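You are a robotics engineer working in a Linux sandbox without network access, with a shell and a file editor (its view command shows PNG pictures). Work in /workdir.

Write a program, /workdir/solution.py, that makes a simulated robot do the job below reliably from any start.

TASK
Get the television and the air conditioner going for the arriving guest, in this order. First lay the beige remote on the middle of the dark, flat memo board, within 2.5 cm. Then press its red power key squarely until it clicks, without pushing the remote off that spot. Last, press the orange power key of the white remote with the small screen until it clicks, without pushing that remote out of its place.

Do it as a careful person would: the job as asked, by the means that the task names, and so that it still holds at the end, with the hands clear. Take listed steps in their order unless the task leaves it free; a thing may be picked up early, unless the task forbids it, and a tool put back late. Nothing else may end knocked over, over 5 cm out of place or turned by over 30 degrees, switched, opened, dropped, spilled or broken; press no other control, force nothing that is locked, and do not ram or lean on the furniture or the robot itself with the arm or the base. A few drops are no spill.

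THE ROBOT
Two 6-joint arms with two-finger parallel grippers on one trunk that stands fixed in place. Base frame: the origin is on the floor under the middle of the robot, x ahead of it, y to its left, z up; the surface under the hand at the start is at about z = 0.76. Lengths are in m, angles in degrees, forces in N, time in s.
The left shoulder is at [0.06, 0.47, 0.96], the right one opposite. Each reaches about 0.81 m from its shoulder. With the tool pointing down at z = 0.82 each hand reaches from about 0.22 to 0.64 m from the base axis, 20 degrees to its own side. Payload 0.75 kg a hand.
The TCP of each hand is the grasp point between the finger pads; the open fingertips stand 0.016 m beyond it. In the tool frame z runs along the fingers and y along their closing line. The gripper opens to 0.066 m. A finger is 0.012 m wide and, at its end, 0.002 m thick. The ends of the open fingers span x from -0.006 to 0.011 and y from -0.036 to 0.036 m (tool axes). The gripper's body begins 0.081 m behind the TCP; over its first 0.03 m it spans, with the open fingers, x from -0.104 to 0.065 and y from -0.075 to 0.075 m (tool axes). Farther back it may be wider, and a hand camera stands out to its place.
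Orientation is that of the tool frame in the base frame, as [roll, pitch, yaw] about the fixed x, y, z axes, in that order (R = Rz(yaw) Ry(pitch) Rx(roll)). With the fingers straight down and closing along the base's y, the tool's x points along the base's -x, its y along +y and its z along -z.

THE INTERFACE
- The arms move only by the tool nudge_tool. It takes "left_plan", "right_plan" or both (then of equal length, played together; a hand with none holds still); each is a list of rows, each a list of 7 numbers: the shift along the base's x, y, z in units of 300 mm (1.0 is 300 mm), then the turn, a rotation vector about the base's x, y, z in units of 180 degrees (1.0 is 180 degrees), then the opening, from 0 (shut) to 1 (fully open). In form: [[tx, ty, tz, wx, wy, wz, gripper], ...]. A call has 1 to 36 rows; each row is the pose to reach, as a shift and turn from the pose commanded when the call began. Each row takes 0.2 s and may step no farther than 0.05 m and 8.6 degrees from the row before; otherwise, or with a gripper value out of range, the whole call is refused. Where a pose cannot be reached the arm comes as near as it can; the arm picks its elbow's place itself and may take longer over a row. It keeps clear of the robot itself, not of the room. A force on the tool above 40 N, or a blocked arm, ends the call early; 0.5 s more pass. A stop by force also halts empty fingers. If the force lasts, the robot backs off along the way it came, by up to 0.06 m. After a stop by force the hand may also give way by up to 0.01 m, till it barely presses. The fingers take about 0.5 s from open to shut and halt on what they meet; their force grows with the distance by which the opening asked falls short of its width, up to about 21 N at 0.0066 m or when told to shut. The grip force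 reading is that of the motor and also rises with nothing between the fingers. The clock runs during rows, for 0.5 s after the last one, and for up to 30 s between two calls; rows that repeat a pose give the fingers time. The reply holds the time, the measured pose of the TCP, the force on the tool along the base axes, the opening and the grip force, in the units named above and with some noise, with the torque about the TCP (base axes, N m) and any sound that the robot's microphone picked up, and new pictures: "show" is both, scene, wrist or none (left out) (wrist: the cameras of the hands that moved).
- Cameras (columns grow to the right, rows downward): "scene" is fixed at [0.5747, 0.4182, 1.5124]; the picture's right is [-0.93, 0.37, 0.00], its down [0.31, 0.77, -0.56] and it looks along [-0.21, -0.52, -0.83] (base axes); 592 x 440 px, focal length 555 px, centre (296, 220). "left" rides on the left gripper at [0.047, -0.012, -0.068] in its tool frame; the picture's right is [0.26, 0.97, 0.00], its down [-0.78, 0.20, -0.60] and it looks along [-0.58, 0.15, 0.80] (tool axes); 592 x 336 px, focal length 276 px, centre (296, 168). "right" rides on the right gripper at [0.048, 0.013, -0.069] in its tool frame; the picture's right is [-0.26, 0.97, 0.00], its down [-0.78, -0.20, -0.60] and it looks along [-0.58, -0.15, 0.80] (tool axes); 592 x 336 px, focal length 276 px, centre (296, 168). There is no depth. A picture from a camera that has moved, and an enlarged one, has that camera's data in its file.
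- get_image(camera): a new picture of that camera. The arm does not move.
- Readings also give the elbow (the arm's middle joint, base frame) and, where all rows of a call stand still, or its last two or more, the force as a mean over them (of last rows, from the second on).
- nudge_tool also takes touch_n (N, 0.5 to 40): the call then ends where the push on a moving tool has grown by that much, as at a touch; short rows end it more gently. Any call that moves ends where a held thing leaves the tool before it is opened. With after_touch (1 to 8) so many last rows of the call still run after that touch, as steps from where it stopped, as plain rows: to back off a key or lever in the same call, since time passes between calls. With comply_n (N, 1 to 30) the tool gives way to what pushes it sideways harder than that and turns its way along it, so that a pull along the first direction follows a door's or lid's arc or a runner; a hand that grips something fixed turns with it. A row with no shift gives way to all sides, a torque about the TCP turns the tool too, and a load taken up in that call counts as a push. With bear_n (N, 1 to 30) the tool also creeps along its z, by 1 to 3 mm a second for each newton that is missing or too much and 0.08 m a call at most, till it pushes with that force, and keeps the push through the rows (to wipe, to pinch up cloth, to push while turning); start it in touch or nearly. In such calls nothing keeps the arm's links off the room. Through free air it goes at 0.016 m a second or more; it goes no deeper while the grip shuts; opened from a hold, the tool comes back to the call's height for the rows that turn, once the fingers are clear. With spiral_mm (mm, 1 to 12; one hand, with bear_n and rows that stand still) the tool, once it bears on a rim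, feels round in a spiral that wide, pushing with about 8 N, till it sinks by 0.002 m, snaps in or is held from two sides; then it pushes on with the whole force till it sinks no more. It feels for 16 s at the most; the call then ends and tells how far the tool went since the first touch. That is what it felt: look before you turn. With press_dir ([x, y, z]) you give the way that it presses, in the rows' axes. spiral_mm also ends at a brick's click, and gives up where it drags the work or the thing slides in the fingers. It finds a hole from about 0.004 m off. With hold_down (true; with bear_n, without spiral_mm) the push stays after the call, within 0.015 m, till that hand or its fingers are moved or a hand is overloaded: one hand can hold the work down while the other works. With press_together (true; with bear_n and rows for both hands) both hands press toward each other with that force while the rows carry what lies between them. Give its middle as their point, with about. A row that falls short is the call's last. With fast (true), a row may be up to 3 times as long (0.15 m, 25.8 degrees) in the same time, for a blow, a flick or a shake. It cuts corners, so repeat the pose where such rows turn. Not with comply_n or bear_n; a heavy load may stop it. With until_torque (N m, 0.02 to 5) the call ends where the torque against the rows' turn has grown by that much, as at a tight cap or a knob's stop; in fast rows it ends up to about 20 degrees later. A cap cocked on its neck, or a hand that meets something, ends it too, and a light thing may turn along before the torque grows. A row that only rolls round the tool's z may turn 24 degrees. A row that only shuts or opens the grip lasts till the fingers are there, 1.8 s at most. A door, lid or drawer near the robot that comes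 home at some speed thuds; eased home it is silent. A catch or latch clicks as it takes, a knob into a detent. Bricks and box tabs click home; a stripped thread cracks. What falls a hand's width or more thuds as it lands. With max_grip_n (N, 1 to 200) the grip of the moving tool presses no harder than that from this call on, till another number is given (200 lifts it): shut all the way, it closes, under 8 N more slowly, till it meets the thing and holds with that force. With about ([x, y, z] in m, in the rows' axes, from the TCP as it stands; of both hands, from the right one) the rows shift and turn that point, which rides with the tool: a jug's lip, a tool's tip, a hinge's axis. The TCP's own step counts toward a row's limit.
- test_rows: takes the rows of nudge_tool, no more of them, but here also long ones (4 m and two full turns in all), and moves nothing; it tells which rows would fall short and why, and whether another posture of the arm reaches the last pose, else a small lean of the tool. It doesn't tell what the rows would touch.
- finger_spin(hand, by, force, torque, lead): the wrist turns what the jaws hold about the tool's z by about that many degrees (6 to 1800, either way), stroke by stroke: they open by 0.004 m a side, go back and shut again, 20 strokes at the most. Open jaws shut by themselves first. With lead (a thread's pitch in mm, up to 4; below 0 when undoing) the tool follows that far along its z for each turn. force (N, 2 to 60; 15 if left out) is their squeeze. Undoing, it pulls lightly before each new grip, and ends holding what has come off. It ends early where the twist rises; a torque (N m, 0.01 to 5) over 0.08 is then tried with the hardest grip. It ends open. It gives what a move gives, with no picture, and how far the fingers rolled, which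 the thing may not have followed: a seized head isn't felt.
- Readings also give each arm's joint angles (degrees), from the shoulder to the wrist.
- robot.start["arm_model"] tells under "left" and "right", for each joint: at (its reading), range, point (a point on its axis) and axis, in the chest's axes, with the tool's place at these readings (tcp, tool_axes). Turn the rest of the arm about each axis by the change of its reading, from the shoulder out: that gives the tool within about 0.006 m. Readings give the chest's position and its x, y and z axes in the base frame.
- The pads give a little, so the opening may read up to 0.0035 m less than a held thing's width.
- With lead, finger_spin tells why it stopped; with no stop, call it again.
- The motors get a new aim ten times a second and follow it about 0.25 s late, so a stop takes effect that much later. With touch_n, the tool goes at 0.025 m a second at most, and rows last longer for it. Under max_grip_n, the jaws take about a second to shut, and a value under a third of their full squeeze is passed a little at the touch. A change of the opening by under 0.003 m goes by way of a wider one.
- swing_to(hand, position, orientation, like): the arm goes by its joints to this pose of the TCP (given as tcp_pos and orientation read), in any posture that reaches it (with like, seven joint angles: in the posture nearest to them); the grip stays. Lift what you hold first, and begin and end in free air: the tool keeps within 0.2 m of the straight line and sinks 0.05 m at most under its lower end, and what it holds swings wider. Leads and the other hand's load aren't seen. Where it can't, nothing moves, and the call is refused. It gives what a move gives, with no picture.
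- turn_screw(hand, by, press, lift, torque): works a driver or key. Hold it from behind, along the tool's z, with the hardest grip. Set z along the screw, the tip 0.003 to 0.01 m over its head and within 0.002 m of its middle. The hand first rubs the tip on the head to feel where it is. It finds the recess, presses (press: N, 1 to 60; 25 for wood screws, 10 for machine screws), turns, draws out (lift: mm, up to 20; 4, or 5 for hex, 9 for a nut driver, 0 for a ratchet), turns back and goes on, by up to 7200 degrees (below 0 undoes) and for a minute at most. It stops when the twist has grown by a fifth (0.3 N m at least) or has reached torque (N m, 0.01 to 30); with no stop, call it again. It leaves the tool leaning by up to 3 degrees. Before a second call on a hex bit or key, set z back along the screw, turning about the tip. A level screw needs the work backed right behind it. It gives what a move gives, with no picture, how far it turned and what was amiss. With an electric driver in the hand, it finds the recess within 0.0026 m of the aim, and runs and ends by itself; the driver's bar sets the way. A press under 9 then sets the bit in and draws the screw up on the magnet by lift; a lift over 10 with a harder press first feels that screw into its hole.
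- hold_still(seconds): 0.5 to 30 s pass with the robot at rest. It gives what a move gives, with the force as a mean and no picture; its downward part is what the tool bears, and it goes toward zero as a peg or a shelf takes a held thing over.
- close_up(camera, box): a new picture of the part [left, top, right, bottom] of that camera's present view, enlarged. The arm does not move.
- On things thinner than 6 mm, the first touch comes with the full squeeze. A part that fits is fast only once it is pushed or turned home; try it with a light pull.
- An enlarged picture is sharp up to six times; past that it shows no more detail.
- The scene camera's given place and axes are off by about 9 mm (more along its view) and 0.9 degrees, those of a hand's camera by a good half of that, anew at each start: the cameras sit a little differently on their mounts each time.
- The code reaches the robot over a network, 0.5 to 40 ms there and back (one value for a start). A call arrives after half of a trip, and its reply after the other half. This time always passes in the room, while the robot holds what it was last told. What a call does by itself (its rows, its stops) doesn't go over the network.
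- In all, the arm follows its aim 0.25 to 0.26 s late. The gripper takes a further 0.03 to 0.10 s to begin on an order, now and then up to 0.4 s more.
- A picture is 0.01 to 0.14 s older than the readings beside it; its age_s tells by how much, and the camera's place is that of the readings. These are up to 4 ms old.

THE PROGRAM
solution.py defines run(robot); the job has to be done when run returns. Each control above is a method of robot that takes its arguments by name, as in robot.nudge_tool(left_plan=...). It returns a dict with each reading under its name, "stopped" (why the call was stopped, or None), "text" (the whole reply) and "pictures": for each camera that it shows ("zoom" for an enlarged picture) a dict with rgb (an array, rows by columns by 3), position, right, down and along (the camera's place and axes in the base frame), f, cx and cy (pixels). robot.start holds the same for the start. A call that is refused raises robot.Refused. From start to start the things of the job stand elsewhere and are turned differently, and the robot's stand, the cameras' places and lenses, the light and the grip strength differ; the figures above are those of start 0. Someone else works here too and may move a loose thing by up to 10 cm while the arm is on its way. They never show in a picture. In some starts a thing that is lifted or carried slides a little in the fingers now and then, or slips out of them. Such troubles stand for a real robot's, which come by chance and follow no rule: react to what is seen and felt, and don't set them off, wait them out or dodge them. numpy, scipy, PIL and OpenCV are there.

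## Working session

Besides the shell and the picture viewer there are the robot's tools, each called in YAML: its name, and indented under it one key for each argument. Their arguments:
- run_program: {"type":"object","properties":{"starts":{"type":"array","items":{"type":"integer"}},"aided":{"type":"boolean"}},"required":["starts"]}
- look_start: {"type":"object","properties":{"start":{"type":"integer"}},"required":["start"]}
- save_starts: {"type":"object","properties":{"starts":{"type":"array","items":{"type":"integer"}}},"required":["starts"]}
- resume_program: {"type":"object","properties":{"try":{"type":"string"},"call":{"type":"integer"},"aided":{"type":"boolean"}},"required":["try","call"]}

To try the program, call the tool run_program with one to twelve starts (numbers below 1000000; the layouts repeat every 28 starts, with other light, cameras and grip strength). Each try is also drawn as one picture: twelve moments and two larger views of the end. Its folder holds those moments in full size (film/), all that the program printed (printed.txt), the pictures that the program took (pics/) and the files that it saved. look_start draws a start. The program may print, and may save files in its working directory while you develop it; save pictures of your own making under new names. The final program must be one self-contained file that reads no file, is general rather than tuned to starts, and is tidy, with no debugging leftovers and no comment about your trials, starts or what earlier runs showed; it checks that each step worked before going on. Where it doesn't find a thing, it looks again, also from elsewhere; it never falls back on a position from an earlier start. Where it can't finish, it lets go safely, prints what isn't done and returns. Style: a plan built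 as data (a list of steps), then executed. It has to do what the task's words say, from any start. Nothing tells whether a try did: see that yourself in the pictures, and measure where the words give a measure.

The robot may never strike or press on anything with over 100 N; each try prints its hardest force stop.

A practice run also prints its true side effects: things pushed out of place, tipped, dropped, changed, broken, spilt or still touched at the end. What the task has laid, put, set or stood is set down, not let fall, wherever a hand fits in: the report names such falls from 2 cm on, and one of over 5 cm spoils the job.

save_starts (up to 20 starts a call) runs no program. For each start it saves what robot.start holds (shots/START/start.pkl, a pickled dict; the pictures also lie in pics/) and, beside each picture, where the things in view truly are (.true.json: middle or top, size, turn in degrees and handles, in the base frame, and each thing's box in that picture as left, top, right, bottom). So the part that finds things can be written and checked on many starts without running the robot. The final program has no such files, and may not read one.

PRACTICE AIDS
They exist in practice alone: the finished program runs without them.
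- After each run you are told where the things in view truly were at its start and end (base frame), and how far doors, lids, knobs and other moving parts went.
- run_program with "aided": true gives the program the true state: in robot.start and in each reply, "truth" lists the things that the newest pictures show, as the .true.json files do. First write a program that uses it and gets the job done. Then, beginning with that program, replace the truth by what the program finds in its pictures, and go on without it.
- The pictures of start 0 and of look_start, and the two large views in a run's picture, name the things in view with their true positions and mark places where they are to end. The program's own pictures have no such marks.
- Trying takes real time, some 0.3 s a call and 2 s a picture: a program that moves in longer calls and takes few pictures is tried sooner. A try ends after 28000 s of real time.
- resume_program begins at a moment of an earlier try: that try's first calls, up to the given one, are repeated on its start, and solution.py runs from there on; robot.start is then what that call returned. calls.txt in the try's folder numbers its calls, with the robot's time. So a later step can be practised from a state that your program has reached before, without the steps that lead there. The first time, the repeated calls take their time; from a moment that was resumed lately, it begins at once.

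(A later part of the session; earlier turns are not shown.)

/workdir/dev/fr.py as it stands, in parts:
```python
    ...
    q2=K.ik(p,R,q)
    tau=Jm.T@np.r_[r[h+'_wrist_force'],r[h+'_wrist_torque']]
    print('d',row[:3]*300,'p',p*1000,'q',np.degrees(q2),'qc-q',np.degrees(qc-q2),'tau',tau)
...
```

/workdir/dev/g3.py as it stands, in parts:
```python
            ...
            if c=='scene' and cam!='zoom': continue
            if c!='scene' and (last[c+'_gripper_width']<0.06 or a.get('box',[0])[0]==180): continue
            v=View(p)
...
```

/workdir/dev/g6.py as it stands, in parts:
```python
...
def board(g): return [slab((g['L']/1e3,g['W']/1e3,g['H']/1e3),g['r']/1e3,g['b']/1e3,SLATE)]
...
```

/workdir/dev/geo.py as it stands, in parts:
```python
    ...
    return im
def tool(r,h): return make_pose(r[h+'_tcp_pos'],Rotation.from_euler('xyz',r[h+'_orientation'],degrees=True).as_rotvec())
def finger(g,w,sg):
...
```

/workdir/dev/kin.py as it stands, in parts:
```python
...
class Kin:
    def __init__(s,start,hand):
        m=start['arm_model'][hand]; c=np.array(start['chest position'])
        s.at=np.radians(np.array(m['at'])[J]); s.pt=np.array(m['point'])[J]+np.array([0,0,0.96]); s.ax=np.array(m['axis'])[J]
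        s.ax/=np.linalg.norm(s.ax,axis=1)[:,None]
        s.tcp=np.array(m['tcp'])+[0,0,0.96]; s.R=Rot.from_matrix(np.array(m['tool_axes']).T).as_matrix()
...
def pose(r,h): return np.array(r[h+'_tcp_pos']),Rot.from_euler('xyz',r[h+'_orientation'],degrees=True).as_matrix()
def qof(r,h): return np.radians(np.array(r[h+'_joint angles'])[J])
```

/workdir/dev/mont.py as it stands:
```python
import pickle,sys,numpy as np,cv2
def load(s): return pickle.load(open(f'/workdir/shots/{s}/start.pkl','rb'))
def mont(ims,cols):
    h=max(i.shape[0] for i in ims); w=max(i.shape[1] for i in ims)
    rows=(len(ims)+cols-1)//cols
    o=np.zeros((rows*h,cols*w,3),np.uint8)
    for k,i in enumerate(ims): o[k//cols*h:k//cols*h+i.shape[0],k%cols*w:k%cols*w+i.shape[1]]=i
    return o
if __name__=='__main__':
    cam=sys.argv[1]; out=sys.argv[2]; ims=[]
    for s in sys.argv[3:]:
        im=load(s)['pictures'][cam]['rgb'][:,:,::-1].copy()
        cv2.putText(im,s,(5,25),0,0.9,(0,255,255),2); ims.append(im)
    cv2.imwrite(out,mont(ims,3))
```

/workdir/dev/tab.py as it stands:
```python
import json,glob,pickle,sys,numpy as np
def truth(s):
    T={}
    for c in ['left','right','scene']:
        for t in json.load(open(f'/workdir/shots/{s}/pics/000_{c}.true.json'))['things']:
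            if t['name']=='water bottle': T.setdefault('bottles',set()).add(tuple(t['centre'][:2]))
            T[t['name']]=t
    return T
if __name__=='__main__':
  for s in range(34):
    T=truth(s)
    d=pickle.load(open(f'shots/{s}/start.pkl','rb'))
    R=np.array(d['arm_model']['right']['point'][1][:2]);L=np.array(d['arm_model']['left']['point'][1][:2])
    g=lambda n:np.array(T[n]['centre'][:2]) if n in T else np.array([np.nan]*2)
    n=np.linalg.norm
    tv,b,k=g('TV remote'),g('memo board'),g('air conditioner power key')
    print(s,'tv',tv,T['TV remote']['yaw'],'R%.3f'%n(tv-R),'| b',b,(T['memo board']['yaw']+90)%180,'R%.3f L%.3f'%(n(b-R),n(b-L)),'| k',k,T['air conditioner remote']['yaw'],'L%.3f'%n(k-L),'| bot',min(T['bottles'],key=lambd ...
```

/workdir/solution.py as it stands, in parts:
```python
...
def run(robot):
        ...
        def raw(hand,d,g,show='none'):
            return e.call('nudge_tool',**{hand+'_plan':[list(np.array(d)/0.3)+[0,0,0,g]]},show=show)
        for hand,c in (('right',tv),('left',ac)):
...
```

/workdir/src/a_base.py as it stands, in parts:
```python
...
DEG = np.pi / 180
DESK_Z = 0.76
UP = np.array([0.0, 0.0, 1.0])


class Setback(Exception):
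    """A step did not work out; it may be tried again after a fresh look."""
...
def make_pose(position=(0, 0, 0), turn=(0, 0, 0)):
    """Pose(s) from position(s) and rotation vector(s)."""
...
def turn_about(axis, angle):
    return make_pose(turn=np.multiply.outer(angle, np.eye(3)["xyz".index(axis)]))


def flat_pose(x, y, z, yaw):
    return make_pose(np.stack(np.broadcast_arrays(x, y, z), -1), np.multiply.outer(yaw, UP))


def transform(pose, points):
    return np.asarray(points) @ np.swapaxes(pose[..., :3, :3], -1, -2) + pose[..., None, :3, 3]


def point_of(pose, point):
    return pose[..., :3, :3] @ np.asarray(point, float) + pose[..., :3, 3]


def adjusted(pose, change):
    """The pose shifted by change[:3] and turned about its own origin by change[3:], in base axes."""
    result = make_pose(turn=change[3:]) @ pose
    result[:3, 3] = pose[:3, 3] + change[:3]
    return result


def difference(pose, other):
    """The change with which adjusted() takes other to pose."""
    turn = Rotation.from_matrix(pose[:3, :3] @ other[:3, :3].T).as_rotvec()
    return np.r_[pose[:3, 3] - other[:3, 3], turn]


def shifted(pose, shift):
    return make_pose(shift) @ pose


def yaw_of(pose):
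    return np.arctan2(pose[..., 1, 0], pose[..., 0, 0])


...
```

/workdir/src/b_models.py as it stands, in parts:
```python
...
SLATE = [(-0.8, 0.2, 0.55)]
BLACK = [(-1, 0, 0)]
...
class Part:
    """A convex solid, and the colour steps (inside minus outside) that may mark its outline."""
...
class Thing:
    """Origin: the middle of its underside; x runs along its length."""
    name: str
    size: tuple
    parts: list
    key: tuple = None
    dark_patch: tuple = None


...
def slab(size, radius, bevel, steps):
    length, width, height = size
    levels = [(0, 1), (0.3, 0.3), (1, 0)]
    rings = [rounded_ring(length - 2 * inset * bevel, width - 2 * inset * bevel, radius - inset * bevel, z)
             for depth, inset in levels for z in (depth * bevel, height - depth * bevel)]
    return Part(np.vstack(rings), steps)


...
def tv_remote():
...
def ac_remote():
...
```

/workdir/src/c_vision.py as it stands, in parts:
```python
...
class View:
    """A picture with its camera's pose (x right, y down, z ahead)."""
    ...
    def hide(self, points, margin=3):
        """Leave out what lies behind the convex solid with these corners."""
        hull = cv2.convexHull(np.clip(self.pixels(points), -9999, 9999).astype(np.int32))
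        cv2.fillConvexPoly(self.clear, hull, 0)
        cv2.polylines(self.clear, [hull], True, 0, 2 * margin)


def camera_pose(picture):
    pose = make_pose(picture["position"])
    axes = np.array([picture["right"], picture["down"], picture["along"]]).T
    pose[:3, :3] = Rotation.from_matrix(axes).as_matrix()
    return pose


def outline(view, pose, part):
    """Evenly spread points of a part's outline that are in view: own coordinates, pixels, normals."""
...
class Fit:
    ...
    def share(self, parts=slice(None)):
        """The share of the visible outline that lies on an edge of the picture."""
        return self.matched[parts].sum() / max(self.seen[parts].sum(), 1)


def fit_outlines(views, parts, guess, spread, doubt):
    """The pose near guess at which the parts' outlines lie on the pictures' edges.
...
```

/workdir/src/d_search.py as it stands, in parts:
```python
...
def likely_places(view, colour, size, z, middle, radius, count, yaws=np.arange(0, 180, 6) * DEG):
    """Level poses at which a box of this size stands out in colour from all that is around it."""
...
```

```bash
cd /workdir; cat > src/e_arm.py <<'E'


# ---------------------------------------------------------------- the arms

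class Arm:
    """One arm with its camera. Its poses are those of the tool, in the room as the cameras see it.

    Joints: swing of the waist, tilt of the upper arm, bend of the elbow, roll of the forearm,
    pitch of the wrist, spin of the hand.
    """
    LOW = np.array([-170, -80, 29, -85, 20, -165]) * DEG
    HIGH = np.array([170, 78, 160, 85, 120, 165]) * DEG
    PLAY = np.array([0.15, 1.35, 0.4, 0.17, 0.27, 0.17]) * DEG  # friction holds a joint this far off its aim

    def __init__(self, robot, side):
        self.robot, self.side = robot, side
        model = robot.start["arm_model"][side]
        corners = np.array([model["point"][1], model["point"][3], model["point"][5], model["tcp"]])
        self.shoulder = corners[0] + robot.start["chest position"]
        self.links = np.linalg.norm(np.diff(corners, axis=0), axis=1)
        self.shift = np.zeros(3)  # from the readings' frame to the room's
        self.bias = np.eye(4)  # from the tool as read to the true one
        self.take_in(robot.start)
        self.opening = OPEN
        self.aim, self.sag, self.way = self.joints, np.zeros(6), np.zeros(6)
        picture = robot.start["pictures"][side]
        self.given_mount = np.linalg.inv(self.reading) @ camera_pose(picture)
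        self.mount = self.given_mount

    def take_in(self, reply):
        turn = Rotation.from_euler("xyz", reply[self.side + "_orientation"], degrees=True).as_rotvec()
        self.reading = make_pose(reply[self.side + "_tcp_pos"], turn)
        self.width = reply[self.side + "_gripper_width"]
        self.joints = self.joints_for(self.pose)

    @property
    def pose(self):
        return shifted(self.reading, self.shift) @ self.bias

    def joints_for(self, poses):
        upper, fore, hand = self.links
        poses = poses @ np.linalg.inv(self.bias)
        x, y, z = np.moveaxis(point_of(poses, (0, 0, -hand)) - self.shift - self.shoulder, -1, 0)
        bend = np.arccos(np.clip((x * x + y * y + z * z - upper ** 2 - fore ** 2) / (2 * upper * fore), -1, 1))
        tilt = np.arctan2(np.hypot(x, y), z) - np.arctan2(fore * np.sin(bend), upper + fore * np.cos(bend))
        swing = np.arctan2(y, x)
        wrist = turn_about("y", -tilt - bend) @ turn_about("z", -swing) @ poses
        return np.stack([swing, tilt, bend, np.arctan2(wrist[..., 1, 2], wrist[..., 0, 2]),
                         np.arccos(np.clip(wrist[..., 2, 2], -1, 1)),
                         np.arctan2(wrist[..., 2, 1], -wrist[..., 2, 0])], -1)

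    def pose_at(self, joints):
        pose = make_pose(self.shoulder + self.shift)
        for axis, angle, link in zip("zyyzyz", np.moveaxis(joints, -1, 0), (0, *self.links[:2], 0, 0, self.links[2])):
            pose = pose @ turn_about(axis, angle) @ make_pose(link * UP)
        return pose @ self.bias

    def leeway(self, joints):
        """How far the joints are from the nearest end of their usable ranges."""
        return np.minimum(joints - self.LOW, self.HIGH - joints).min(-1)

    def send(self, aims, pace):
        """Lead the motors' aim through these joint angles, pace metres to a row at most."""
        rows = [self.aim]
        for aim in aims:
            step = difference(self.pose_at(aim), self.pose_at(rows[-1]))
            count = max(np.linalg.norm(step[:3]) / pace, np.linalg.norm(step[3:]) / min(6 * pace, 7 * DEG),
                        np.abs(aim - rows[-1]).max() / (7 * DEG))
            rows += list(np.linspace(rows[-1], aim, int(count) + 2)[1:])
        rows = rows[1:] + [rows[-1]] * 2
        for first in range(0, len(rows), 24):
            batch = rows[first:first + 24]
            start = self.pose_at(self.aim)
            plan = [[*(difference(pose, start) / np.repeat([0.3, np.pi], 3)).tolist(), self.opening / OPEN]
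                    for pose in self.pose_at(np.array(batch))]
            reply = self.robot.nudge_tool(**{self.side + "_plan": plan}, show="none")
            self.take_in(reply)
            self.aim = batch[-1]
            if reply["stopped"]:
                self.aim, self.way = self.joints + self.sag, np.zeros(6)
                raise Setback(f"the {self.side} arm was stopped: {reply['stopped']}")
        return reply

    def follow(self, path, pace=0.02, free=True):
        """Move through these joint angles, leading each joint by its play; in free air, learn its sag."""
        aims, last = [], self.joints
        for joints in path:
            way = np.where(np.abs(joints - last) > 0.03 * DEG, np.sign(joints - last), self.way)
            if np.any(way[1:3] != self.way[1:3]):
                aims.append(last + self.sag + way * self.PLAY)
            aims.append(joints + self.sag + way * self.PLAY)
            self.way, last = way, joints
        reply = self.send(aims, pace)
        if free:
            self.sag = self.aim - self.joints - self.way * self.PLAY
        return reply

    def glide(self, goal, pace=0.02, free=True):
        """Move the tool to goal along a straight line."""
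        return self.follow(self.joints_for(line(self.pose, goal)), pace, free)

    def set_jaws(self, opening):
        self.opening = opening
        return self.send([self.aim] * 4, 0.02)
E
python3 - <<'E'
import re
p='/workdir/src/a_base.py'; s=open(p).read()
s=s.replace('DESK_Z = 0.76\n','DESK_Z = 0.76\nOPEN = 0.066\n')
s=s.replace('''def shifted(pose, shift):''','''def line(start, goal, step=0.015):
    """Poses at even steps along the straight way from start to goal."""
    change = difference(goal, start)
    count = int(max(np.linalg.norm(change[:3]), 0.15 * np.linalg.norm(change[3:])) / step) + 1
    return np.array([adjusted(start, change * (k + 1) / count) for k in range(count)])


def shifted(pose, shift):''')
open(p,'w').write(s)
E
cat > dev/all.py <<'E'
import sys,pickle,glob,numpy as np
exec(compile(''.join(open(f).read() for f in sorted(glob.glob('/workdir/src/*.py'))),'solution.py','exec'))
from mont import mont,load
from tab import truth
np.set_printoptions(precision=2,suppress=True,linewidth=200)
class Fake:
    def __init__(s,start): s.start=start
def draw(view,pose,parts,z=1,im=None,col=(0,255,0)):
    if im is None: im=cv2.resize(np.clip(view.rgb[...,::-1],0,255).astype(np.uint8),None,fx=z,fy=z)
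    for p in parts:
        for s in outline(view,pose,p)[1]: cv2.circle(im,tuple(np.round((s+.5)*z-.5).astype(int)),1,col,-1)
    return im
E
cat > dev/k1.py <<'E'
from all import *
L=pickle.load(open('/workdir/runs/005_start6/log.pkl','rb'))
for h in ('right','left'):
    a=Arm(Fake(L[0][2]),h); print(a.links,a.joints/DEG,L[0][2][h+'_joint angles'],np.abs(a.pose_at(a.joints)-a.pose).max())
    cmd=a.pose.copy(); X=[];Y=[]
    for n,k,r in L[1:]:
        if n!='nudge_tool' or h+'_plan' not in k: continue
        cmd=adjusted(cmd,np.array(k[h+'_plan'][-1][:6])*np.repeat([.3,np.pi],3)); a.take_in(r)
        q=a.joints; J=np.array([difference(a.pose_at(q+d),a.pose_at(q)) for d in np.eye(6)*1e-5])/1e-5
        X.append(a.joints_for(cmd)-q); Y.append(J@np.r_[r[h+'_wrist_force'],r[h+'_wrist_torque']])
    X=np.array(X);Y=np.array(Y)
    for j in range(6):
        c=np.polyfit(X[:,j],Y[:,j],1); print(j,c,np.std(Y[:,j]-np.polyval(c,X[:,j])),np.percentile(X[:,j]/DEG,[0,10,90,100]))
E
cd dev; python3 k1.py
```

```text
[0.31 0.3  0.2 ] [40.67 20.72 84.13 -0.05 75.71 40.58] [40.7, 9.5, 0.0, 95.4, 0.0, 75.7, 40.5] 2.3158558404290375e-16
0 [-46.3    0.01] 1.0171347470963967 [-0.31 -0.12  0.27  0.32]
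1 [8.5  0.57] 2.2916400947099027 [-2.21 -1.97  0.77  1.19]
2 [-411.31   -9.9 ] 2.5904522750281074 [-2.73 -1.98 -0.89  0.91]
3 [50.61  0.21] 0.16821921250089886 [-0.45 -0.39 -0.05  0.21]
4 [461.57  -7.68] 2.5356224354894246 [-0.41  0.65  1.31  1.56]
5 [ 2.07 -0.  ] 0.03506386670543266 [-0.51 -0.23  0.25  0.45]
[0.31 0.3  0.2 ] [-44.03  32.28  64.67   0.01  83.76 -44.03] [44.0, 21.1, 0.0, 75.9, 0.1, 83.8, 43.9] 1.853850189678652e-16
0 [-47.88  -0.13] 0.918526060755171 [-0.36 -0.28  0.11  0.2 ]
1 [-8.2   0.41] 2.03380136562679 [-1.68 -1.38  1.2   1.32]
2 [-440.28  -13.6 ] 2.212332104476281 [-2.6  -2.39 -1.29 -0.47]
3 [35.65 -0.17] 0.17911320011717785 [-0.05  0.04  0.38  0.61]
4 [381.91  -7.73] 2.2905181911647006 [0.09 0.89 1.5  1.59]
5 [2.21 0.01] 0.041352574770602314 [-0.74 -0.54 -0.08  0.02]
```

```bash
cd /workdir; python3 - <<'E'
p='/workdir/src/b_models.py'; s=open(p).read()
s=s.replace('''    key: tuple = None
    dark_patch: tuple = None
''','''    key: tuple = None
''')
s+='''

def memo_board():
    size = (0.172, 0.110, 0.008)
    return Thing("memo board", size, [slab(size, 0.007, 0.0015, SLATE)])


def finger(width, side, sections):
    """Corners of one finger in the tool's frame, from sections (z, x range, y range off its inner face)."""
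    return np.array([[x, side * (width / 2 + y), z] for z, xs, ys in sections for x in xs for y in ys])


FINGERTIP = [(0.016, (-0.0024, 0.0075), (0, 0.0021)), (-0.009, (-0.0115, 0.0127), (0.0022, 0.0125))]
WHOLE_FINGER = [(0.016, (-0.003, 0.008), (0, 0.0025)), (-0.024, (-0.018, 0.018), (0.003, 0.02)),
                (-0.044, (-0.026, 0.029), (0.004, 0.026))]


def fingertips(width):
    return [Part(finger(width, side, FINGERTIP), BLACK, cut_z=-0.0085) for side in (1, -1)]
'''
open(p,'w').write(s)
E
cat > dev/c1.py <<'E'
from all import *
import time
ims=[]
for s in range(0,34):
    d=load(s)
    for h in ('right','left'):
        a=Arm(Fake(d),h); v=View(d['pictures'][h],a.given_mount); t=time.time()
        F=[fit_outlines([v],fingertips(a.width),make_pose([x,y,0]),[.005]*3+[.01]*3,0.005) for x in (-.007,0,.007) for y in (-.007,0,.007)]
        f=max(F,key=lambda f:f.matched.sum())
        print(s,h,'%.2f'%f.share(),f.seen,difference(f.pose,np.eye(4))*[1e3,1e3,1e3,57,57,57],sum(np.linalg.norm(g.pose[:3,3]-f.pose[:3,3])<.001 for g in F),'%.1f'%(time.time()-t),end=' | ' if h=='right' else '\n')
        if s<6: ims.append(draw(v,f.pose,fingertips(a.width))[40:240,130:460])
cv2.imwrite('m1.png',mont(ims,4))
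E
cd dev; python3 c1.py
```

```text
0 right 1.00 [38 41] [-0.29 -1.45  7.91  0.12 -0.02 -0.13] 4 0.1 | 0 left 0.99 [39 38] [-5.95  3.36 11.18 -0.29 -0.09  0.46] 2 0.1
1 right 0.99 [38 40] [ 0.19 -1.81 10.4   0.14  0.3   0.09] 2 0.1 | 1 left 0.99 [42 42] [ 5.7   0.1  -0.57 -0.1  -0.17  0.18] 4 0.1
2 right 1.00 [43 43] [-0.74  4.41 -1.87  0.18  0.06 -0.34] 4 0.1 | 2 left 1.00 [41 41] [-0.43  2.51  0.94 -0.37  0.27  0.6 ] 4 0.1
3 right 1.00 [41 43] [-2.26 -0.39  0.96  0.13 -0.63 -0.03] 5 0.1 | 3 left 0.99 [41 42] [-2.43  0.54  1.83 -0.26 -0.    0.39] 5 0.1
4 right 1.00 [42 41] [-0.33  4.58  3.49  0.07  0.22 -0.01] 5 0.1 | 4 left 1.00 [42 40] [-0.22  6.84  0.39  0.14 -0.04 -0.23] 3 0.1
5 right 0.99 [38 40] [-2.68 -6.61  7.02 -0.   -0.34  0.  ] 4 0.1 | 5 left 0.99 [43 44] [ 1.42 -3.27 -3.47  0.16  0.37 -0.13] 2 0.1
6 right 0.99 [44 43] [-1.37  2.67 -5.54 -0.06 -0.11  0.11] 4 0.1 | 6 left 0.94 [41 41] [ 1.41  1.14  4.94 -0.1   0.11  0.2 ] 1 0.1
7 right 0.99 [44 45] [ 3.14  0.63 -6.38  0.31  0.02 -0.23] 3 0.1 | 7 left 1.00 [40 40] [-8.46  1.24  4.42  0.11 -0.37 -0.17] 2 0.1
8 right 1.00 [41 43] [-0.19 -0.69  0.31  0.   -0.53  0.09] 6 0.1 | 8 left 0.99 [40 42] [ 1.23 -3.03  4.54  0.11  0.03 -0.2 ] 4 0.1
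9 right 1.00 [42 44] [ 2.51 -3.   -3.64  0.22 -0.13 -0.15] 3 0.1 | 9 left 0.99 [42 42] [ 8.36 -1.03  1.56 -0.01  0.38 -0.17] 1 0.1
10 right 1.00 [41 42] [-3.18  1.01  1.51  0.25 -0.1  -0.36] 4 0.1 | 10 left 0.99 [41 42] [ 3.46 -2.51  3.01 -0.14  0.16  0.32] 3 0.1
11 right 1.00 [46 45] [-2.51  3.54 -7.72  0.35  0.07 -0.32] 2 0.1 | 11 left 0.93 [42 44] [ 2.98 -2.04 -1.98  0.03 -0.1  -0.23] 4 0.1
12 right 0.99 [41 43] [ 0.28 -0.89 -0.03 -0.11 -0.23  0.23] 4 0.1 | 12 left 0.99 [40 42] [-0.03 -3.56  5.78  0.25  0.02 -0.31] 2 0.1
13 right 0.99 [42 43] [ 1.86  0.02  0.14  0.15 -0.32 -0.13] 5 0.1 | 13 left 1.00 [43 44] [ 1.61 -2.32 -2.28 -0.05 -0.09  0.09] 4 0.1
14 right 0.98 [40 42] [-7.67 -2.89  1.08  0.05 -0.03  0.09] 4 0.1 | 14 left 0.98 [41 41] [ 1.92  2.77  2.66 -0.21  0.08  0.  ] 4 0.1
15 right 0.99 [43 43] [ 2.13  1.95 -0.95 -0.02  0.01 -0.23] 4 0.1 | 15 left 1.00 [44 44] [-0.76  2.4  -5.31 -0.3   0.15  0.24] 2 0.1
16 right 1.00 [38 40] [-3.41 -3.65  7.6  -0.01  0.14 -0.04] 6 0.1 | 16 left 1.00 [41 41] [-2.63  3.07  2.79 -0.06 -0.07 -0.08] 4 0.1
17 right 1.00 [43 44] [-1.28 -2.75 -4.37  0.17  0.2   0.03] 4 0.1 | 17 left 0.99 [44 49] [ 5.85 -8.75 -8.53 -0.29  0.52  0.44] 1 0.1
18 right 0.99 [46 45] [ 1.86  2.56 -8.92  0.16  0.05 -0.03] 3 0.1 | 18 left 0.96 [41 41] [-3.82  1.03  2.22  0.02 -0.33 -0.15] 2 0.1
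19 right 0.99 [42 44] [ 5.02 -2.13 -2.93  0.08  0.02 -0.08] 2 0.1 | 19 left 1.00 [43 43] [ 4.56  2.27 -1.35  0.02  0.26 -0.21] 3 0.1
20 right 1.00 [39 41] [-3.69 -4.13  6.2   0.14 -0.18 -0.1 ] 4 0.1 | 20 left 0.94 [42 40] [-0.81  5.6   3.29  0.07 -0.04 -0.15] 3 0.1
21 right 1.00 [41 41] [-1.76  1.96  2.39 -0.19  0.11  0.4 ] 4 0.1 | 21 left 0.98 [42 41] [ 2.13  2.67  2.31 -0.11  0.12  0.24] 2 0.1
22 right 1.00 [46 45] [ 7.25  4.21 -6.76  0.17  0.31 -0.16] 3 0.1 | 22 left 0.99 [40 41] [-6.88 -1.8   4.9  -0.33 -0.11  0.39] 4 0.1
23 right 1.00 [37 39] [ 0.87 -3.65 11.3   0.35 -0.02 -0.56] 4 0.1 | 23 left 0.99 [40 38] [-8.12  5.19  7.8   0.27 -0.22 -0.25] 1 0.1
24 right 1.00 [40 40] [-3.05  3.46  5.08  0.31 -0.21 -0.41] 4 0.1 | 24 left 0.94 [42 41] [-1.56  0.88  1.37  0.08  0.15  0.05] 6 0.1
25 right 1.00 [40 41] [-0.62  2.23  7.21 -0.13  0.25  0.13] 3 0.1 | 25 left 1.00 [42 43] [ 3.48 -5.12  2.09 -0.09  0.02  0.07] 3 0.1
26 right 1.00 [43 44] [-0.37 -3.05 -3.2   0.06  0.23 -0.01] 3 0.1 | 26 left 0.99 [44 46] [ 6.41 -3.8  -7.53 -0.27 -0.07  0.26] 2 0.1
27 right 1.00 [41 42] [ 1.79  1.4   3.26  0.12  0.13 -0.21] 4 0.1 | 27 left 1.00 [41 41] [-0.17  0.95  2.86 -0.23 -0.3   0.35] 7 0.1
28 right 1.00 [41 43] [ 2.95 -2.23 -0.58  0.09 -0.34  0.09] 5 0.1 | 28 left 0.96 [45 47] [ 3.35 -0.36 -9.58 -0.33 -0.16  0.24] 1 0.1
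29 right 0.99 [43 45] [-3.12 -7.   -8.13  0.12 -0.26  0.19] 3 0.1 | 29 left 0.96 [40 39] [ 2.46  2.82  7.19 -0.04 -0.08  0.09] 3 0.1
30 right 1.00 [38 40] [-8.53 -3.73 10.47  0.33  0.17 -0.57] 3 0.1 | 30 left 0.94 [43 43] [ 3.07 -0.3  -0.61 -0.31  0.11  0.32] 3 0.1
31 right 1.00 [38 40] [-1.65 -0.94  9.74  0.15  0.27 -0.29] 4 0.1 | 31 left 1.00 [45 45] [ 5.3   0.48 -5.65 -0.27 -0.1   0.32] 4 0.1
32 right 0.99 [41 43] [ 1.47 -1.14 -0.89  0.05 -0.11  0.06] 4 0.1 | 32 left 1.00 [43 44] [ 3.58  0.55 -3.54 -0.17  0.25  0.44] 3 0.1
33 right 0.99 [41 42] [-1.54 -3.59  0.85  0.16 -0.15 -0.04] 4 0.1 | 33 left 0.91 [41 39] [-5.54  7.75  1.21 -0.31  0.22  0.39] 2 0.1
```

View /workdir/dev/m1.png

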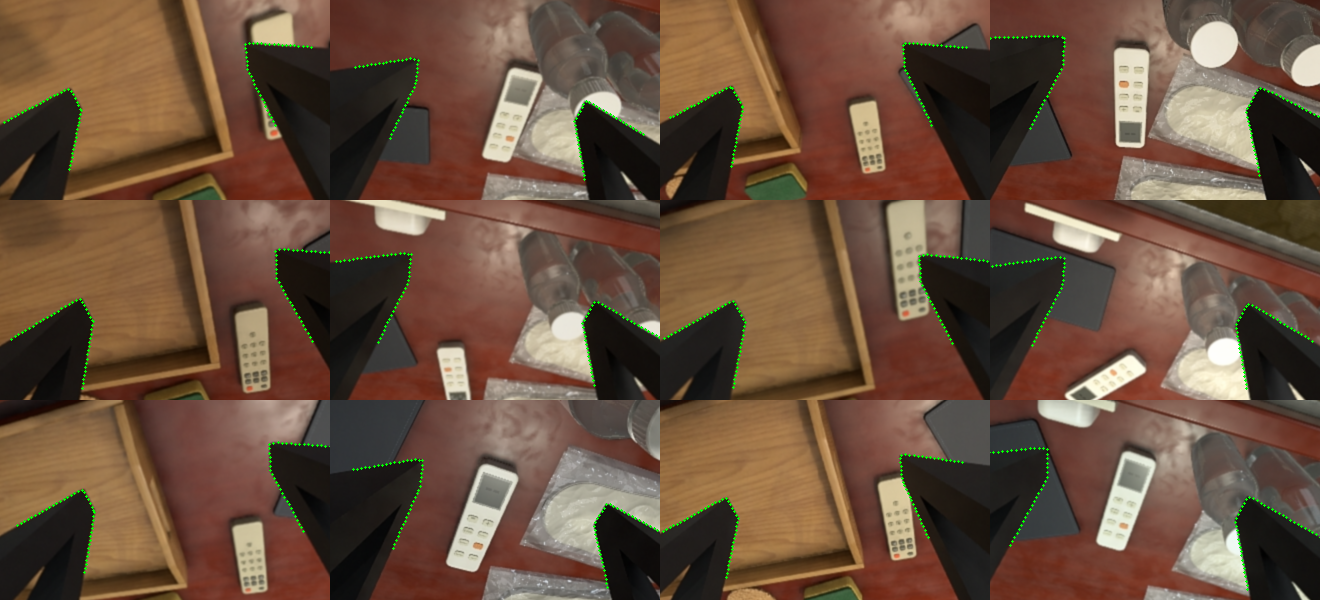

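```bash
cd /workdir; python3 - <<'E'
p='/workdir/src/e_arm.py'; s=open(p).read()
s=s.replace('''        self.mount = self.given_mount

''','''        self.mount = self.given_mount

    def calibrate(self, pictures):
        """Find where the camera sits from where its pictures show the open fingertips."""
        views = [View(picture, self.given_mount) for picture in pictures]
        guesses = np.linspace(-0.012, 0.012, 5)
        fit = max((fit_outlines(views, fingertips(self.width), make_pose((x, y, 0)), [0.008] * 3 + [0.01] * 3, 0.005)
                   for x in guesses for y in guesses), key=lambda fit: fit.matched.sum())
        if fit.share() < 0.7:
            raise Setback(f"the {self.side} camera doesn't show its fingers clearly")
        self.mount = np.linalg.inv(fit.pose) @ self.given_mount

    def photograph(self):
        picture = self.robot.get_image(camera=self.side)["pictures"][self.side]
        self.reading = camera_pose(picture) @ np.linalg.inv(self.given_mount)
        self.joints = self.joints_for(self.pose)
        return picture

    def view(self):
        view = View(self.photograph(), self.pose @ self.mount)
        for side in (1, -1):
            view.hide(transform(self.pose, finger(self.width, side, WHOLE_FINGER)), 4)
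        return view

    def settle_frame(self, seen, known):
        """Correct the readings so that a level thing, seen at one pose, stands level at the known place."""
        tool = adjusted(self.pose, np.r_[0, 0, 0, np.cross(seen[:3, 2], UP)])
        level = tool @ np.linalg.inv(self.pose) @ seen
        self.bias[:3, :3] = self.reading[:3, :3].T @ tool[:3, :3]
        self.shift = self.shift + known - level[:3, 3]
        return flat_pose(*known, yaw_of(level))

''')
open(p,'w').write(s)
E
cat > dev/rec.py <<'E'
import pickle
class Rec:
    """Logs every call (development only)."""
    def __init__(s,robot): s._r=robot; s.start=robot.start; s.Refused=robot.Refused; s.LOG=[('start',{},dict(robot.start))]; s.truth={t['name']:t for t in robot.start.get('truth',[])}
    def __getattr__(s,n):
        def f(**k):
            r=getattr(s._r,n)(**k); s.LOG.append((n,k,dict(r))); s.truth.update({t['name']:t for t in r.get('truth',[])}); return r
        return f
    def save(s): pickle.dump(s.LOG,open('log.pkl','wb'))
E
cat > solution.py <<'E'
import sys; sys.path.insert(0,'/workdir/dev')
from all import *
from rec import Rec
MM=np.array([1e3]*3+[57.3]*3)
SP=[.02,.02,.015,.06,.06,.1]
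def run(robot):
    robot=Rec(robot)
    try: main(robot)
    finally: robot.save()
def reach(a,goal,n=2,pace=.02):
    for i in range(n):
        r=a.glide(goal,pace); e=difference(a.pose,goal)*MM
        print('  err',e,'sag',a.sag/DEG,'F',r[a.side+'_wrist_force'])
        if np.abs(e[:3]).max()<1.5: break
def sight(a,thing,pose,coarse=False,colour=paleness):
    v=a.view(); G=[pose]
    if coarse: G=[flat_pose(*p[:3,3],yaw_of(pose)) for p in likely_places(v,colour,thing.size,pose[2,3],pose[:3,3],0.04,2,[yaw_of(pose)])]+G
    f=max((fit_outlines([v],thing.parts,g,SP,0.008) for g in G),key=lambda f:f.matched.sum())
    print('sight',thing.name,'%.2f'%f.share(),f.seen.sum(),difference(f.pose,pose)*MM)
    return a.settle_frame(f.pose,pose[:3,3])
def tool(lean): return turn_about('y',np.pi-lean*DEG)
def press(a,thing,P,lean):
    key=point_of(P,thing.key); az=np.arctan2(*(key-a.shoulder)[1::-1])
    R=turn_about('z',az)@tool(lean); tip=np.array([.006,0,.016])
    def at(h): return shifted(R,point_of(P,thing.key)+[0,0,h]-R[:3,:3]@tip)
    reach(a,at(.09),1); P=sight(a,thing,P,True); a.set_jaws(0)
    for h in (.03,.012,.005):
        reach(a,at(h),1); P=sight(a,thing,P); print('tip',(point_of(a.pose,tip)-point_of(P,thing.key))*1e3)
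    q=a.joints.copy(); g=a.pose
    for i in range(1,14):
        q1=a.joints_for(shifted(g,[0,0,-.003*i]))
        a.way=np.sign(q1-q)*[0,1,1,0,1,0]+a.way*[1,0,0,1,0,1]
        r=a.send([q1+a.sag+a.way*a.PLAY],.02)
        k=[t for n,t in a.robot.truth.items() if 'power key' in n]
        print(i,(point_of(a.pose,tip)-point_of(P,thing.key))*1e3,r[a.side+'_wrist_force'],{x:y for x,y in r.items() if 'sound' in x or 'heard' in x})
        if 'click' in r['text']: print(r['text'],r.keys()); break
    sight(a,thing,P)
    r=a.glide(at(.04),free=False); print([l for l in r['text'].split('\n') if 'click' in l]); sight(a,thing,P)
    reach(a,at(.15),1); a.set_jaws(OPEN)
def main(robot):
    T=dict(robot.truth); tv,ac,board=tv_remote(),ac_remote(),memo_board()
    R,L=Arm(robot,'right'),Arm(robot,'left')
    for a in (R,L): a.calibrate([robot.start['pictures'][a.side]])
    def tp(n,d): return flat_pose(*T[n]['centre'][:2],.76,(T[n]['yaw']+d)*DEG)
    P,B,A=tp('TV remote',-90),tp('memo board',90),tp('air conditioner remote',90)
    L.glide(make_pose([.25,.45,1.1])@tool(0),.04)
    G=make_pose([-.025,0,.02])@tool(20)
    reach(R,shifted(P@G,[-.02,-.02,.10]),1); P=sight(R,tv,P,True)
    for h in (.04,.03):
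        reach(R,shifted(P@G,[0,0,h])); P=sight(R,tv,P); print('rel',difference(R.pose,P@G)*MM)
    reach(R,P@G,pace=.008); P=sight(R,tv,P); print('rel',difference(R.pose,P@G)*MM)
    r=R.set_jaws(0); print(R.width,r['right_gripper_force'])
    up=shifted(R.pose,[0,0,.025]); H=np.linalg.inv(R.pose)@P
    def inhand(H):
        v=R.view(); f=fit_outlines([v],tv.parts,R.pose@H,SP,.005); H2=np.linalg.inv(R.pose)@f.pose
        print('in hand %.2f'%f.share(),difference(H2,H)*MM,R.width); return H2,v
    H,v=inhand(H)
    reach(R,up,pace=.008); H,v=inhand(H)
    F=flat_pose(*B[:2,3],.768,20*DEG)
    reach(R,shifted(F,[0,0,.018])@np.linalg.inv(H),pace=.012)
    for h in (.008,0):
        H,v=inhand(H); v.hide(transform(R.pose@H,tv.parts[0].points),5)
        f=fit_outlines([v],board.parts,B,SP,.012); print('board %.2f'%f.share(),f.seen,difference(f.pose,B)*MM)
        B=R.settle_frame(f.pose,B[:3,3]); print('rel',difference(R.pose@H,F)*MM)
        reach(R,shifted(F,[0,0,h])@np.linalg.inv(H),1,pace=.008)
    g=R.pose
    for i in range(1,4):
        r=R.send([R.joints_for(shifted(g,[0,0,-.003*i]))+R.sag+R.way*R.PLAY],.02); print(i,difference(R.pose,g)*MM,r['right_wrist_force'])
    H,v=inhand(H)
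    R.way=np.zeros(6); R.send([R.joints+R.sag],.02); print('relaxed',difference(R.pose,g)*MM)
    R.set_jaws(OPEN); print('open',difference(R.pose,g)*MM)
    reach(R,shifted(g,[0,0,.05]),1); F=sight(R,tv,F)
    reach(R,make_pose([.25,-.45,1.1])@tool(0),1,.04)
    reach(L,make_pose([.4,.2,1.05])@tool(0),1,.04)
    press(L,tv,F,30)
    press(L,ac,A,12)
E
```

```text
(no output)
```

run_program:
  starts: [6]
  aided: true

```text
start 6: the program ran to its end; ended at 98 s after 63 calls; force stops 0; side effects: none; picture: runs/006_start6/film.png
truly, at the start (base frame, m): TV remote middle [0.523, -0.131, 0.768], turned 90.0 degrees; memo board middle [0.515, -0.003, 0.764], turned -110.0 degrees; TV power key middle [0.586, -0.141, 0.776], slid to -0.0 (shut 0.0, open 0.002); air conditioner power key middle [0.489, 0.115, 0.778], slid to -0.0 (shut 0.0, open 0.002); air conditioner remote middle [0.517, 0.129, 0.769], turned -82.0 degrees; lid middle [0.4, 0.22, 0.931], turned 70.0 degrees; lid middle [0.395, 0.29, 0.931], turned 85.0 degrees; water bottle middle [0.4, 0.22, 0.847], turned 70.0 degrees; night light middle [0.365, 0.06, 0.835], turned 90.0 degrees; water bottle middle [0.395, 0.29, 0.847], turned 85.0 degrees; sleep key middle [0.465, 0.131, 0.778], slid to -0.0 (shut 0.0, open 0.002); display light key middle [0.468, 0.112, 0.778], slid to -0.0 (shut 0.0, open 0.002); mode key middle [0.486, 0.134, 0.778], slid to -0.0 (shut 0.0, open 0.002); fan speed key middle [0.505, 0.137, 0.778], slid to -0.0 (shut 0.0, open 0.002); swing key middle [0.507, 0.118, 0.778], slid to -0.0 (shut 0.0, open 0.002); TV remote key 0 middle [0.487, -0.131, 0.776], slid to -0.0 (shut 0.0, open 0.002)
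truly, at the end (base frame, m): TV remote middle [0.516, -0.001, 0.775], turned 110.0 degrees; memo board middle [0.515, -0.003, 0.764], turned -110.0 degrees; TV power key middle [0.578, 0.011, 0.784], slid to -0.0 (shut 0.0, open 0.002); air conditioner power key middle [0.489, 0.115, 0.778], slid to -0.0 (shut 0.0, open 0.002); air conditioner remote middle [0.517, 0.129, 0.769], turned -82.0 degrees; lid middle [0.4, 0.22, 0.931], turned 70.0 degrees; swing key middle [0.508, 0.118, 0.778], slid to -0.0 (shut 0.0, open 0.002); mode key middle [0.486, 0.134, 0.778], slid to -0.0 (shut 0.0, open 0.002); display light key middle [0.468, 0.112, 0.778], slid to -0.0 (shut 0.0, open 0.002); fan speed key middle [0.505, 0.136, 0.778], slid to -0.0 (shut 0.0, open 0.002); sleep key middle [0.465, 0.131, 0.778], slid to -0.0 (shut 0.0, open 0.002); warmer key middle [0.527, 0.121, 0.778], slid to -0.0 (shut 0.0, open 0.002); cooler key middle [0.524, 0.139, 0.778], slid to -0.0 (shut 0.0, open 0.002); night light middle [0.365, 0.06, 0.835], turned 90.0 degrees; water bottle middle [0.4, 0.22, 0.847], turned 70.0 degrees; volume down key middle [0.545, 0.022, 0.784], slid to -0.0 (shut 0.0, open 0.002)
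truly, parts that move: TV power key slides from 0 (shut) to 2 (open) mm: -0 at the start, -0 to 1.5 on the way, -0 at the end; air conditioner power key slides from 0 (shut) to 2 (open) mm: -0 at the start, -0 to 1.5 on the way, -0 at the end; sleep key slides from 0 (shut) to 2 (open) mm: -0 at the start, -0 to -0 on the way, -0 at the end; display light key slides from 0 (shut) to 2 (open) mm: -0 at the start, -0 to -0 on the way, -0 at the end; mode key slides from 0 (shut) to 2 (open) mm: -0 at the start, -0 to -0 on the way, -0 at the end; fan speed key slides from 0 (shut) to 2 (open) mm: -0 at the start, -0 to -0 on the way, -0 at the end; swing key slides from 0 (shut) to 2 (open) mm: -0 at the start, -0 to -0 on the way, -0 at the end; TV remote key 0 slides from 0 (shut) to 2 (open) mm: -0 at the start, -0 to -0 on the way, -0 at the end
3, -5.5]
  err [ 7.94 -5.73  0.67  0.01 -0.41 -0.45] sag [-0.38 -0.68 -0.36  0.98  0.45 -0.93] F [18.4, -16.2, -3.0]
sight white remote 0.74 278 [-1.56  5.91  3.07  0.51 -0.39  3.23]
  err [-1.9   1.16  0.14 -0.04  0.35 -0.03] sag [-0.44 -0.38 -0.87  1.3   0.41 -1.15] F [2.1, -2.1, 5.3]
sight white remote 0.78 291 [-0.03 -0.38 -0.7  -0.55  0.56 -0.56]
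tip [-2.74  1.06 30.54]
  err [-0.09 -0.77 -0.08  0.15 -0.17 -0.08] sag [-0.29 -0.44 -0.76  1.02  0.41 -0.96] F [-11.7, 7.9, 3.5]
sight white remote 0.88 256 [-0.21 -0.7  -0.13  0.11 -0.17 -0.02]
tip [ 0.25  0.06 12.58]
  err [-1.12  1.61 -1.34 -0.04  0.06  0.2 ] sag [-0.36 -0.21 -1.49  1.07  0.88 -0.85] F [2.1, -2.6, 5.0]
sight white remote 0.86 214 [-0.06  0.18 -0.16 -0.16 -0.16 -0.12]
tip [-1.3   1.52  3.89]
1 [-0.99  1.28  1.36] [0.1, -0.6, 5.3] {}
2 [-0.67  0.86 -0.24] [1.9, -0.3, 7.7] {'heard': 'click'}
clock: 91.2
left_tcp_pos: [0.4921, 0.1168, 0.7941]
left_orientation: [179.7, 9.6, 140.5]
left_wrist_force: [1.9, -0.3, 7.7]
left_mean force: [1.18, -0.8, 6.98]
left_wrist_torque: [0.22, 0.28, 0.0]
left_gripper_width: 0.0002
left_gripper_force: 25.1
left_joint angles: [39.3, 45.9, 0.0, 70.9, -0.3, 53.6, 0.0]
left_elbow: [0.2597, 0.3093, 1.127]
right_tcp_pos: [0.2482, -0.4477, 1.1166]
right_orientation: [179.7, 2.3, 179.9]
right_wrist_force: [2.9, 0.3, 0.6]
right_mean force: [2.36, 0.28, 0.55]
right_wrist_torque: [-0.02, 0.01, -0.05]
right_gripper_width: 0.066
right_gripper_force: 0.0
right_joint angles: [6.7, -32.4, 0.0, 108.7, 0.0, 101.4, 6.8]
right_elbow: [-0.0472, -0.4808, 1.2464]
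left joints allow a turn about the tool's z of: [170.0, -170.0]
chest position: [0.0, 0.0001, 0.9599]
chest axes: [[1.0, 0.0, 0.0001], [0.0, 1.0, 0.0], [-0.0001, 0.0, 1.0]]
heard: click dict_keys(['stopped', 'text', 'clock', 'left_tcp_pos', 'left_orientation', 'left_wrist_force', 'left_mean force', 'left_wrist_torque', 'left_gripper_width', 'left_gripper_force', 'left_joint angles', 'left_elbow', 'right_tcp_pos', 'right_orientation', 'right_wrist_force', 'right_mean force', 'right_wrist_torque', 'right_gripper_width', 'right_gripper_force', 'right_joint angles', 'right_elbow', "left joints allow a turn about the tool's z of", 'chest position', 'chest axes', 'heard', 'truth', 'pictures'])
sight white remote 0.76 201 [ 0.4  -0.5   0.23  0.08 -0.1   0.09]
[]
sight white remote 0.82 323 [ 0.29  0.93 -0.25 -0.07  0.21  0.53]
  err [ 1.57 -1.22  4.43  0.18  0.2  -0.1 ] sag [-0.37 -0.89  0.58  1.08 -0.77 -0.96] F [-0.7, -0.4, -7.9]
```

```bash
cd /workdir; grep -v '^left_\|^right_\|^chest' runs/006_start6/printed.txt | cut -c1-170 | head -70
```

```text
  err [-2.5  -1.9  -9.4  -0.76  0.7   0.43] sag [-0.03 -0.69 -0.61  0.07  0.36  0.3 ] F [-11.0, -10.8, 1.9]
sight beige remote 1.00 210 [ 2.84 -0.98 -0.6  -0.29 -0.16 -0.62]
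  err [-0.73 -0.75 -0.77 -0.09 -0.04  0.09] sag [-0.04 -0.58 -0.99  0.24  0.6   0.21] F [-11.1, -11.9, 3.8]
sight beige remote 0.98 248 [-0.95  0.43  0.75 -0.23  0.11  0.16]
rel [ 0.25 -1.36 38.69  0.18 -0.19 -0.15]
  err [ 0.81  0.06  0.73  0.23 -0.25 -0.14] sag [-0.   -0.47 -1.11  0.37  0.91 -0.05] F [-8.8, -9.2, 4.0]
sight beige remote 0.94 254 [ 0.15  0.05 -0.32 -0.02  0.09 -0.02]
rel [ 0.92 -0.04 30.88  0.32 -0.39 -0.13]
  err [-2.22 -1.91 -1.58 -0.31  0.36 -0.42] sag [-0.05 -0.43 -1.46  0.41  0.62 -0.48] F [-5.1, -4.8, 7.5]
  err [ 1.28  1.29 -0.08  0.53 -0.14  0.19] sag [ 0.07 -0.48 -1.42  0.09  1.21 -0.15] F [-12.5, -9.8, 4.6]
sight beige remote 0.85 276 [ 0.47 -0.04 -0.27 -0.21  0.1  -0.  ]
rel [ 0.95  1.19  0.07  0.73 -0.23  0.12]
0.0372 33.0
in hand 0.84 [-1.    1.56  0.43  0.06 -0.01  0.6 ] 0.0372
  err [ 0.2  0.3  1.   0.   0.3 -0.1] sag [ 0.13 -0.55 -0.99 -0.34  0.67  0.19] F [-0.1, -0.6, -9.9]
in hand 0.82 [-0.01  0.01 -0.03  0.04  0.06  0.  ] 0.0372
  err [-2.79 -2.04 -5.88 -0.28  0.28  0.11] sag [ 0.07 -0.41 -2.36 -0.28  1.5   0.05] F [-17.8, -21.2, 1.8]
  err [0.01 0.26 0.52 0.   0.06 0.08] sag [ 0.08 -0.44 -2.17 -0.39  1.34  0.22] F [-18.2, -21.1, 1.5]
in hand 0.84 [ 0.04 -0.    0.02 -0.03 -0.01 -0.01] 0.0372
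board 1.00 [27] [-2.17  0.53 -0.46 -0.45  0.1  -0.59]
rel [ 2.05 -0.58 18.72  0.51  0.01  0.07]
  err [ 2.07  0.03  1.24  0.22 -0.14  0.  ] sag [ 0.25 -0.5  -1.86 -0.49  1.38  0.42] F [-13.1, -17.4, 3.1]
in hand 0.84 [ 0.    0.   -0.01 -0.01  0.01  0.  ] 0.0372
board 1.00 [25] [ 0.87  0.04  0.05  0.21 -0.03  0.04]
rel [ 1.12  0.35  9.54  0.05 -0.11 -0.04]
  err [-0.48 -0.48 -0.26 -0.31 -0.01 -0.2 ] sag [ 0.15 -0.57 -1.75 -0.18  1.04  0.08] F [-3.6, -5.8, 5.8]
1 [ 0.5   1.2   0.    0.32 -0.31  0.07] [1.4, 0.7, 6.4]
2 [ 1.    1.8  -0.4   0.48 -0.46  0.1 ] [1.9, 2.3, 9.7]
3 [ 1.4   2.3  -0.5   0.67 -0.71  0.04] [3.6, 2.0, 10.4]
in hand 0.83 [ 0.25  0.06  0.24 -0.05  0.9  -0.14] 0.0372
relaxed [ 1.3   2.2  -0.2   0.55 -0.65  0.  ]
open [ 1.2   2.5  -0.5   0.63 -0.62 -0.06]
  err [ 0.2   1.9   3.1   0.21 -0.03 -0.03] sag [ 0.08 -0.7  -0.92 -0.33  0.51  0.12] F [-1.6, -1.3, -7.8]
sight beige remote 1.00 237 [-0.24  1.69 -0.2   0.46  0.09 -0.27]
  err [-2.26  0.25 13.83  0.56 -1.82 -0.15] sag [ 0.28  0.42  1.05 -0.67 -0.7   0.1 ] F [1.5, 1.7, -7.0]
  err [ -0.6   -2.8  -15.4    1.9    0.7    0.09] sag [-0.05 -0.87  0.51 -0.09 -0.4   0.09] F [-12.9, 11.0, -6.5]
  err [-3.66  0.84 -7.96  0.02  1.46 -0.6 ] sag [-0.26 -0.78 -0.82  1.3  -0.27 -0.79] F [-21.7, 18.5, -0.1]
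sight beige remote 1.00 1 [ 0.24 -0.06  0.09  0.   -0.   -0.01]
  err [ 0.52  0.01 -1.95 -0.27 -0.29 -0.56] sag [-0.39 -0.58 -1.74  1.75  0.84 -1.67] F [5.2, -4.4, 5.5]
sight beige remote 0.94 124 [ 0.89  0.96 -5.07  2.83  1.26  3.89]
tip [-0.8  -2.41 34.09]
  err [ 1.62 -0.98  6.24 -0.26 -0.55  0.67] sag [-0.27 -0.35 -1.17  1.14  0.61 -0.73] F [-3.0, 4.6, 2.8]
sight beige remote 0.95 265 [ 1.79 -0.05  0.64 -1.06 -0.09 -0.42]
tip [-0.21 -0.96 17.85]
  err [-1.71  0.87 -3.09  0.28  0.14 -0.06] sag [-0.2   0.04 -2.46  1.01  1.22 -0.7 ] F [3.5, -3.2, 5.4]
sight beige remote 0.95 320 [-0.99  0.71  0.74 -0.57  0.66 -0.58]
tip [-1.14  1.17  2.1 ]
1 [-0.89  0.14  0.82] [3.7, -5.7, 6.7] {'heard': 'click'}
clock: 69.9
left joints allow a turn about the tool's z of: [170.0, -170.0]
heard: click dict_keys(['stopped', 'text', 'clock', 'left_tcp_pos', 'left_orientation', 'left_wrist_force', 'left_mean force', 'left_wrist_torque', 'left_gripper_width', 
sight beige remote 0.97 318 [ 0.43 -0.24 -0.3   0.02 -0.12 -0.09]
[]
sight beige remote 0.98 63 [-0.07  0.43  0.8   0.69 -0.27  0.  ]
  err [-11.01  11.87   1.01  -0.39  -0.06   0.31] sag [-0.38  1.34 -4.13  1.18  1.89 -0.51] F [0.5, 0.3, -5.5]
  err [ 7.94 -5.73  0.67  0.01 -0.41 -0.45] sag [-0.38 -0.68 -0.36  0.98  0.45 -0.93] F [18.4, -16.2, -3.0]
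sight white remote 0.74 278 [-1.56  5.91  3.07  0.51 -0.39  3.23]
  err [-1.9   1.16  0.14 -0.04  0.35 -0.03] sag [-0.44 -0.38 -0.87  1.3   0.41 -1.15] F [2.1, -2.1, 5.3]
sight white remote 0.78 291 [-0.03 -0.38 -0.7  -0.55  0.56 -0.56]
tip [-2.74  1.06 30.54]
  err [-0.09 -0.77 -0.08  0.15 -0.17 -0.08] sag [-0.29 -0.44 -0.76  1.02  0.41 -0.96] F [-11.7, 7.9, 3.5]
sight white remote 0.88 256 [-0.21 -0.7  -0.13  0.11 -0.17 -0.02]
tip [ 0.25  0.06 12.58]
  err [-1.12  1.61 -1.34 -0.04  0.06  0.2 ] sag [-0.36 -0.21 -1.49  1.07  0.88 -0.85] F [2.1, -2.6, 5.0]
sight white remote 0.86 214 [-0.06  0.18 -0.16 -0.16 -0.16 -0.12]
tip [-1.3   1.52  3.89]
1 [-0.99  1.28  1.36] [0.1, -0.6, 5.3] {}
2 [-0.67  0.86 -0.24] [1.9, -0.3, 7.7] {'heard': 'click'}
clock: 91.2
left joints allow a turn about the tool's z of: [170.0, -170.0]
```

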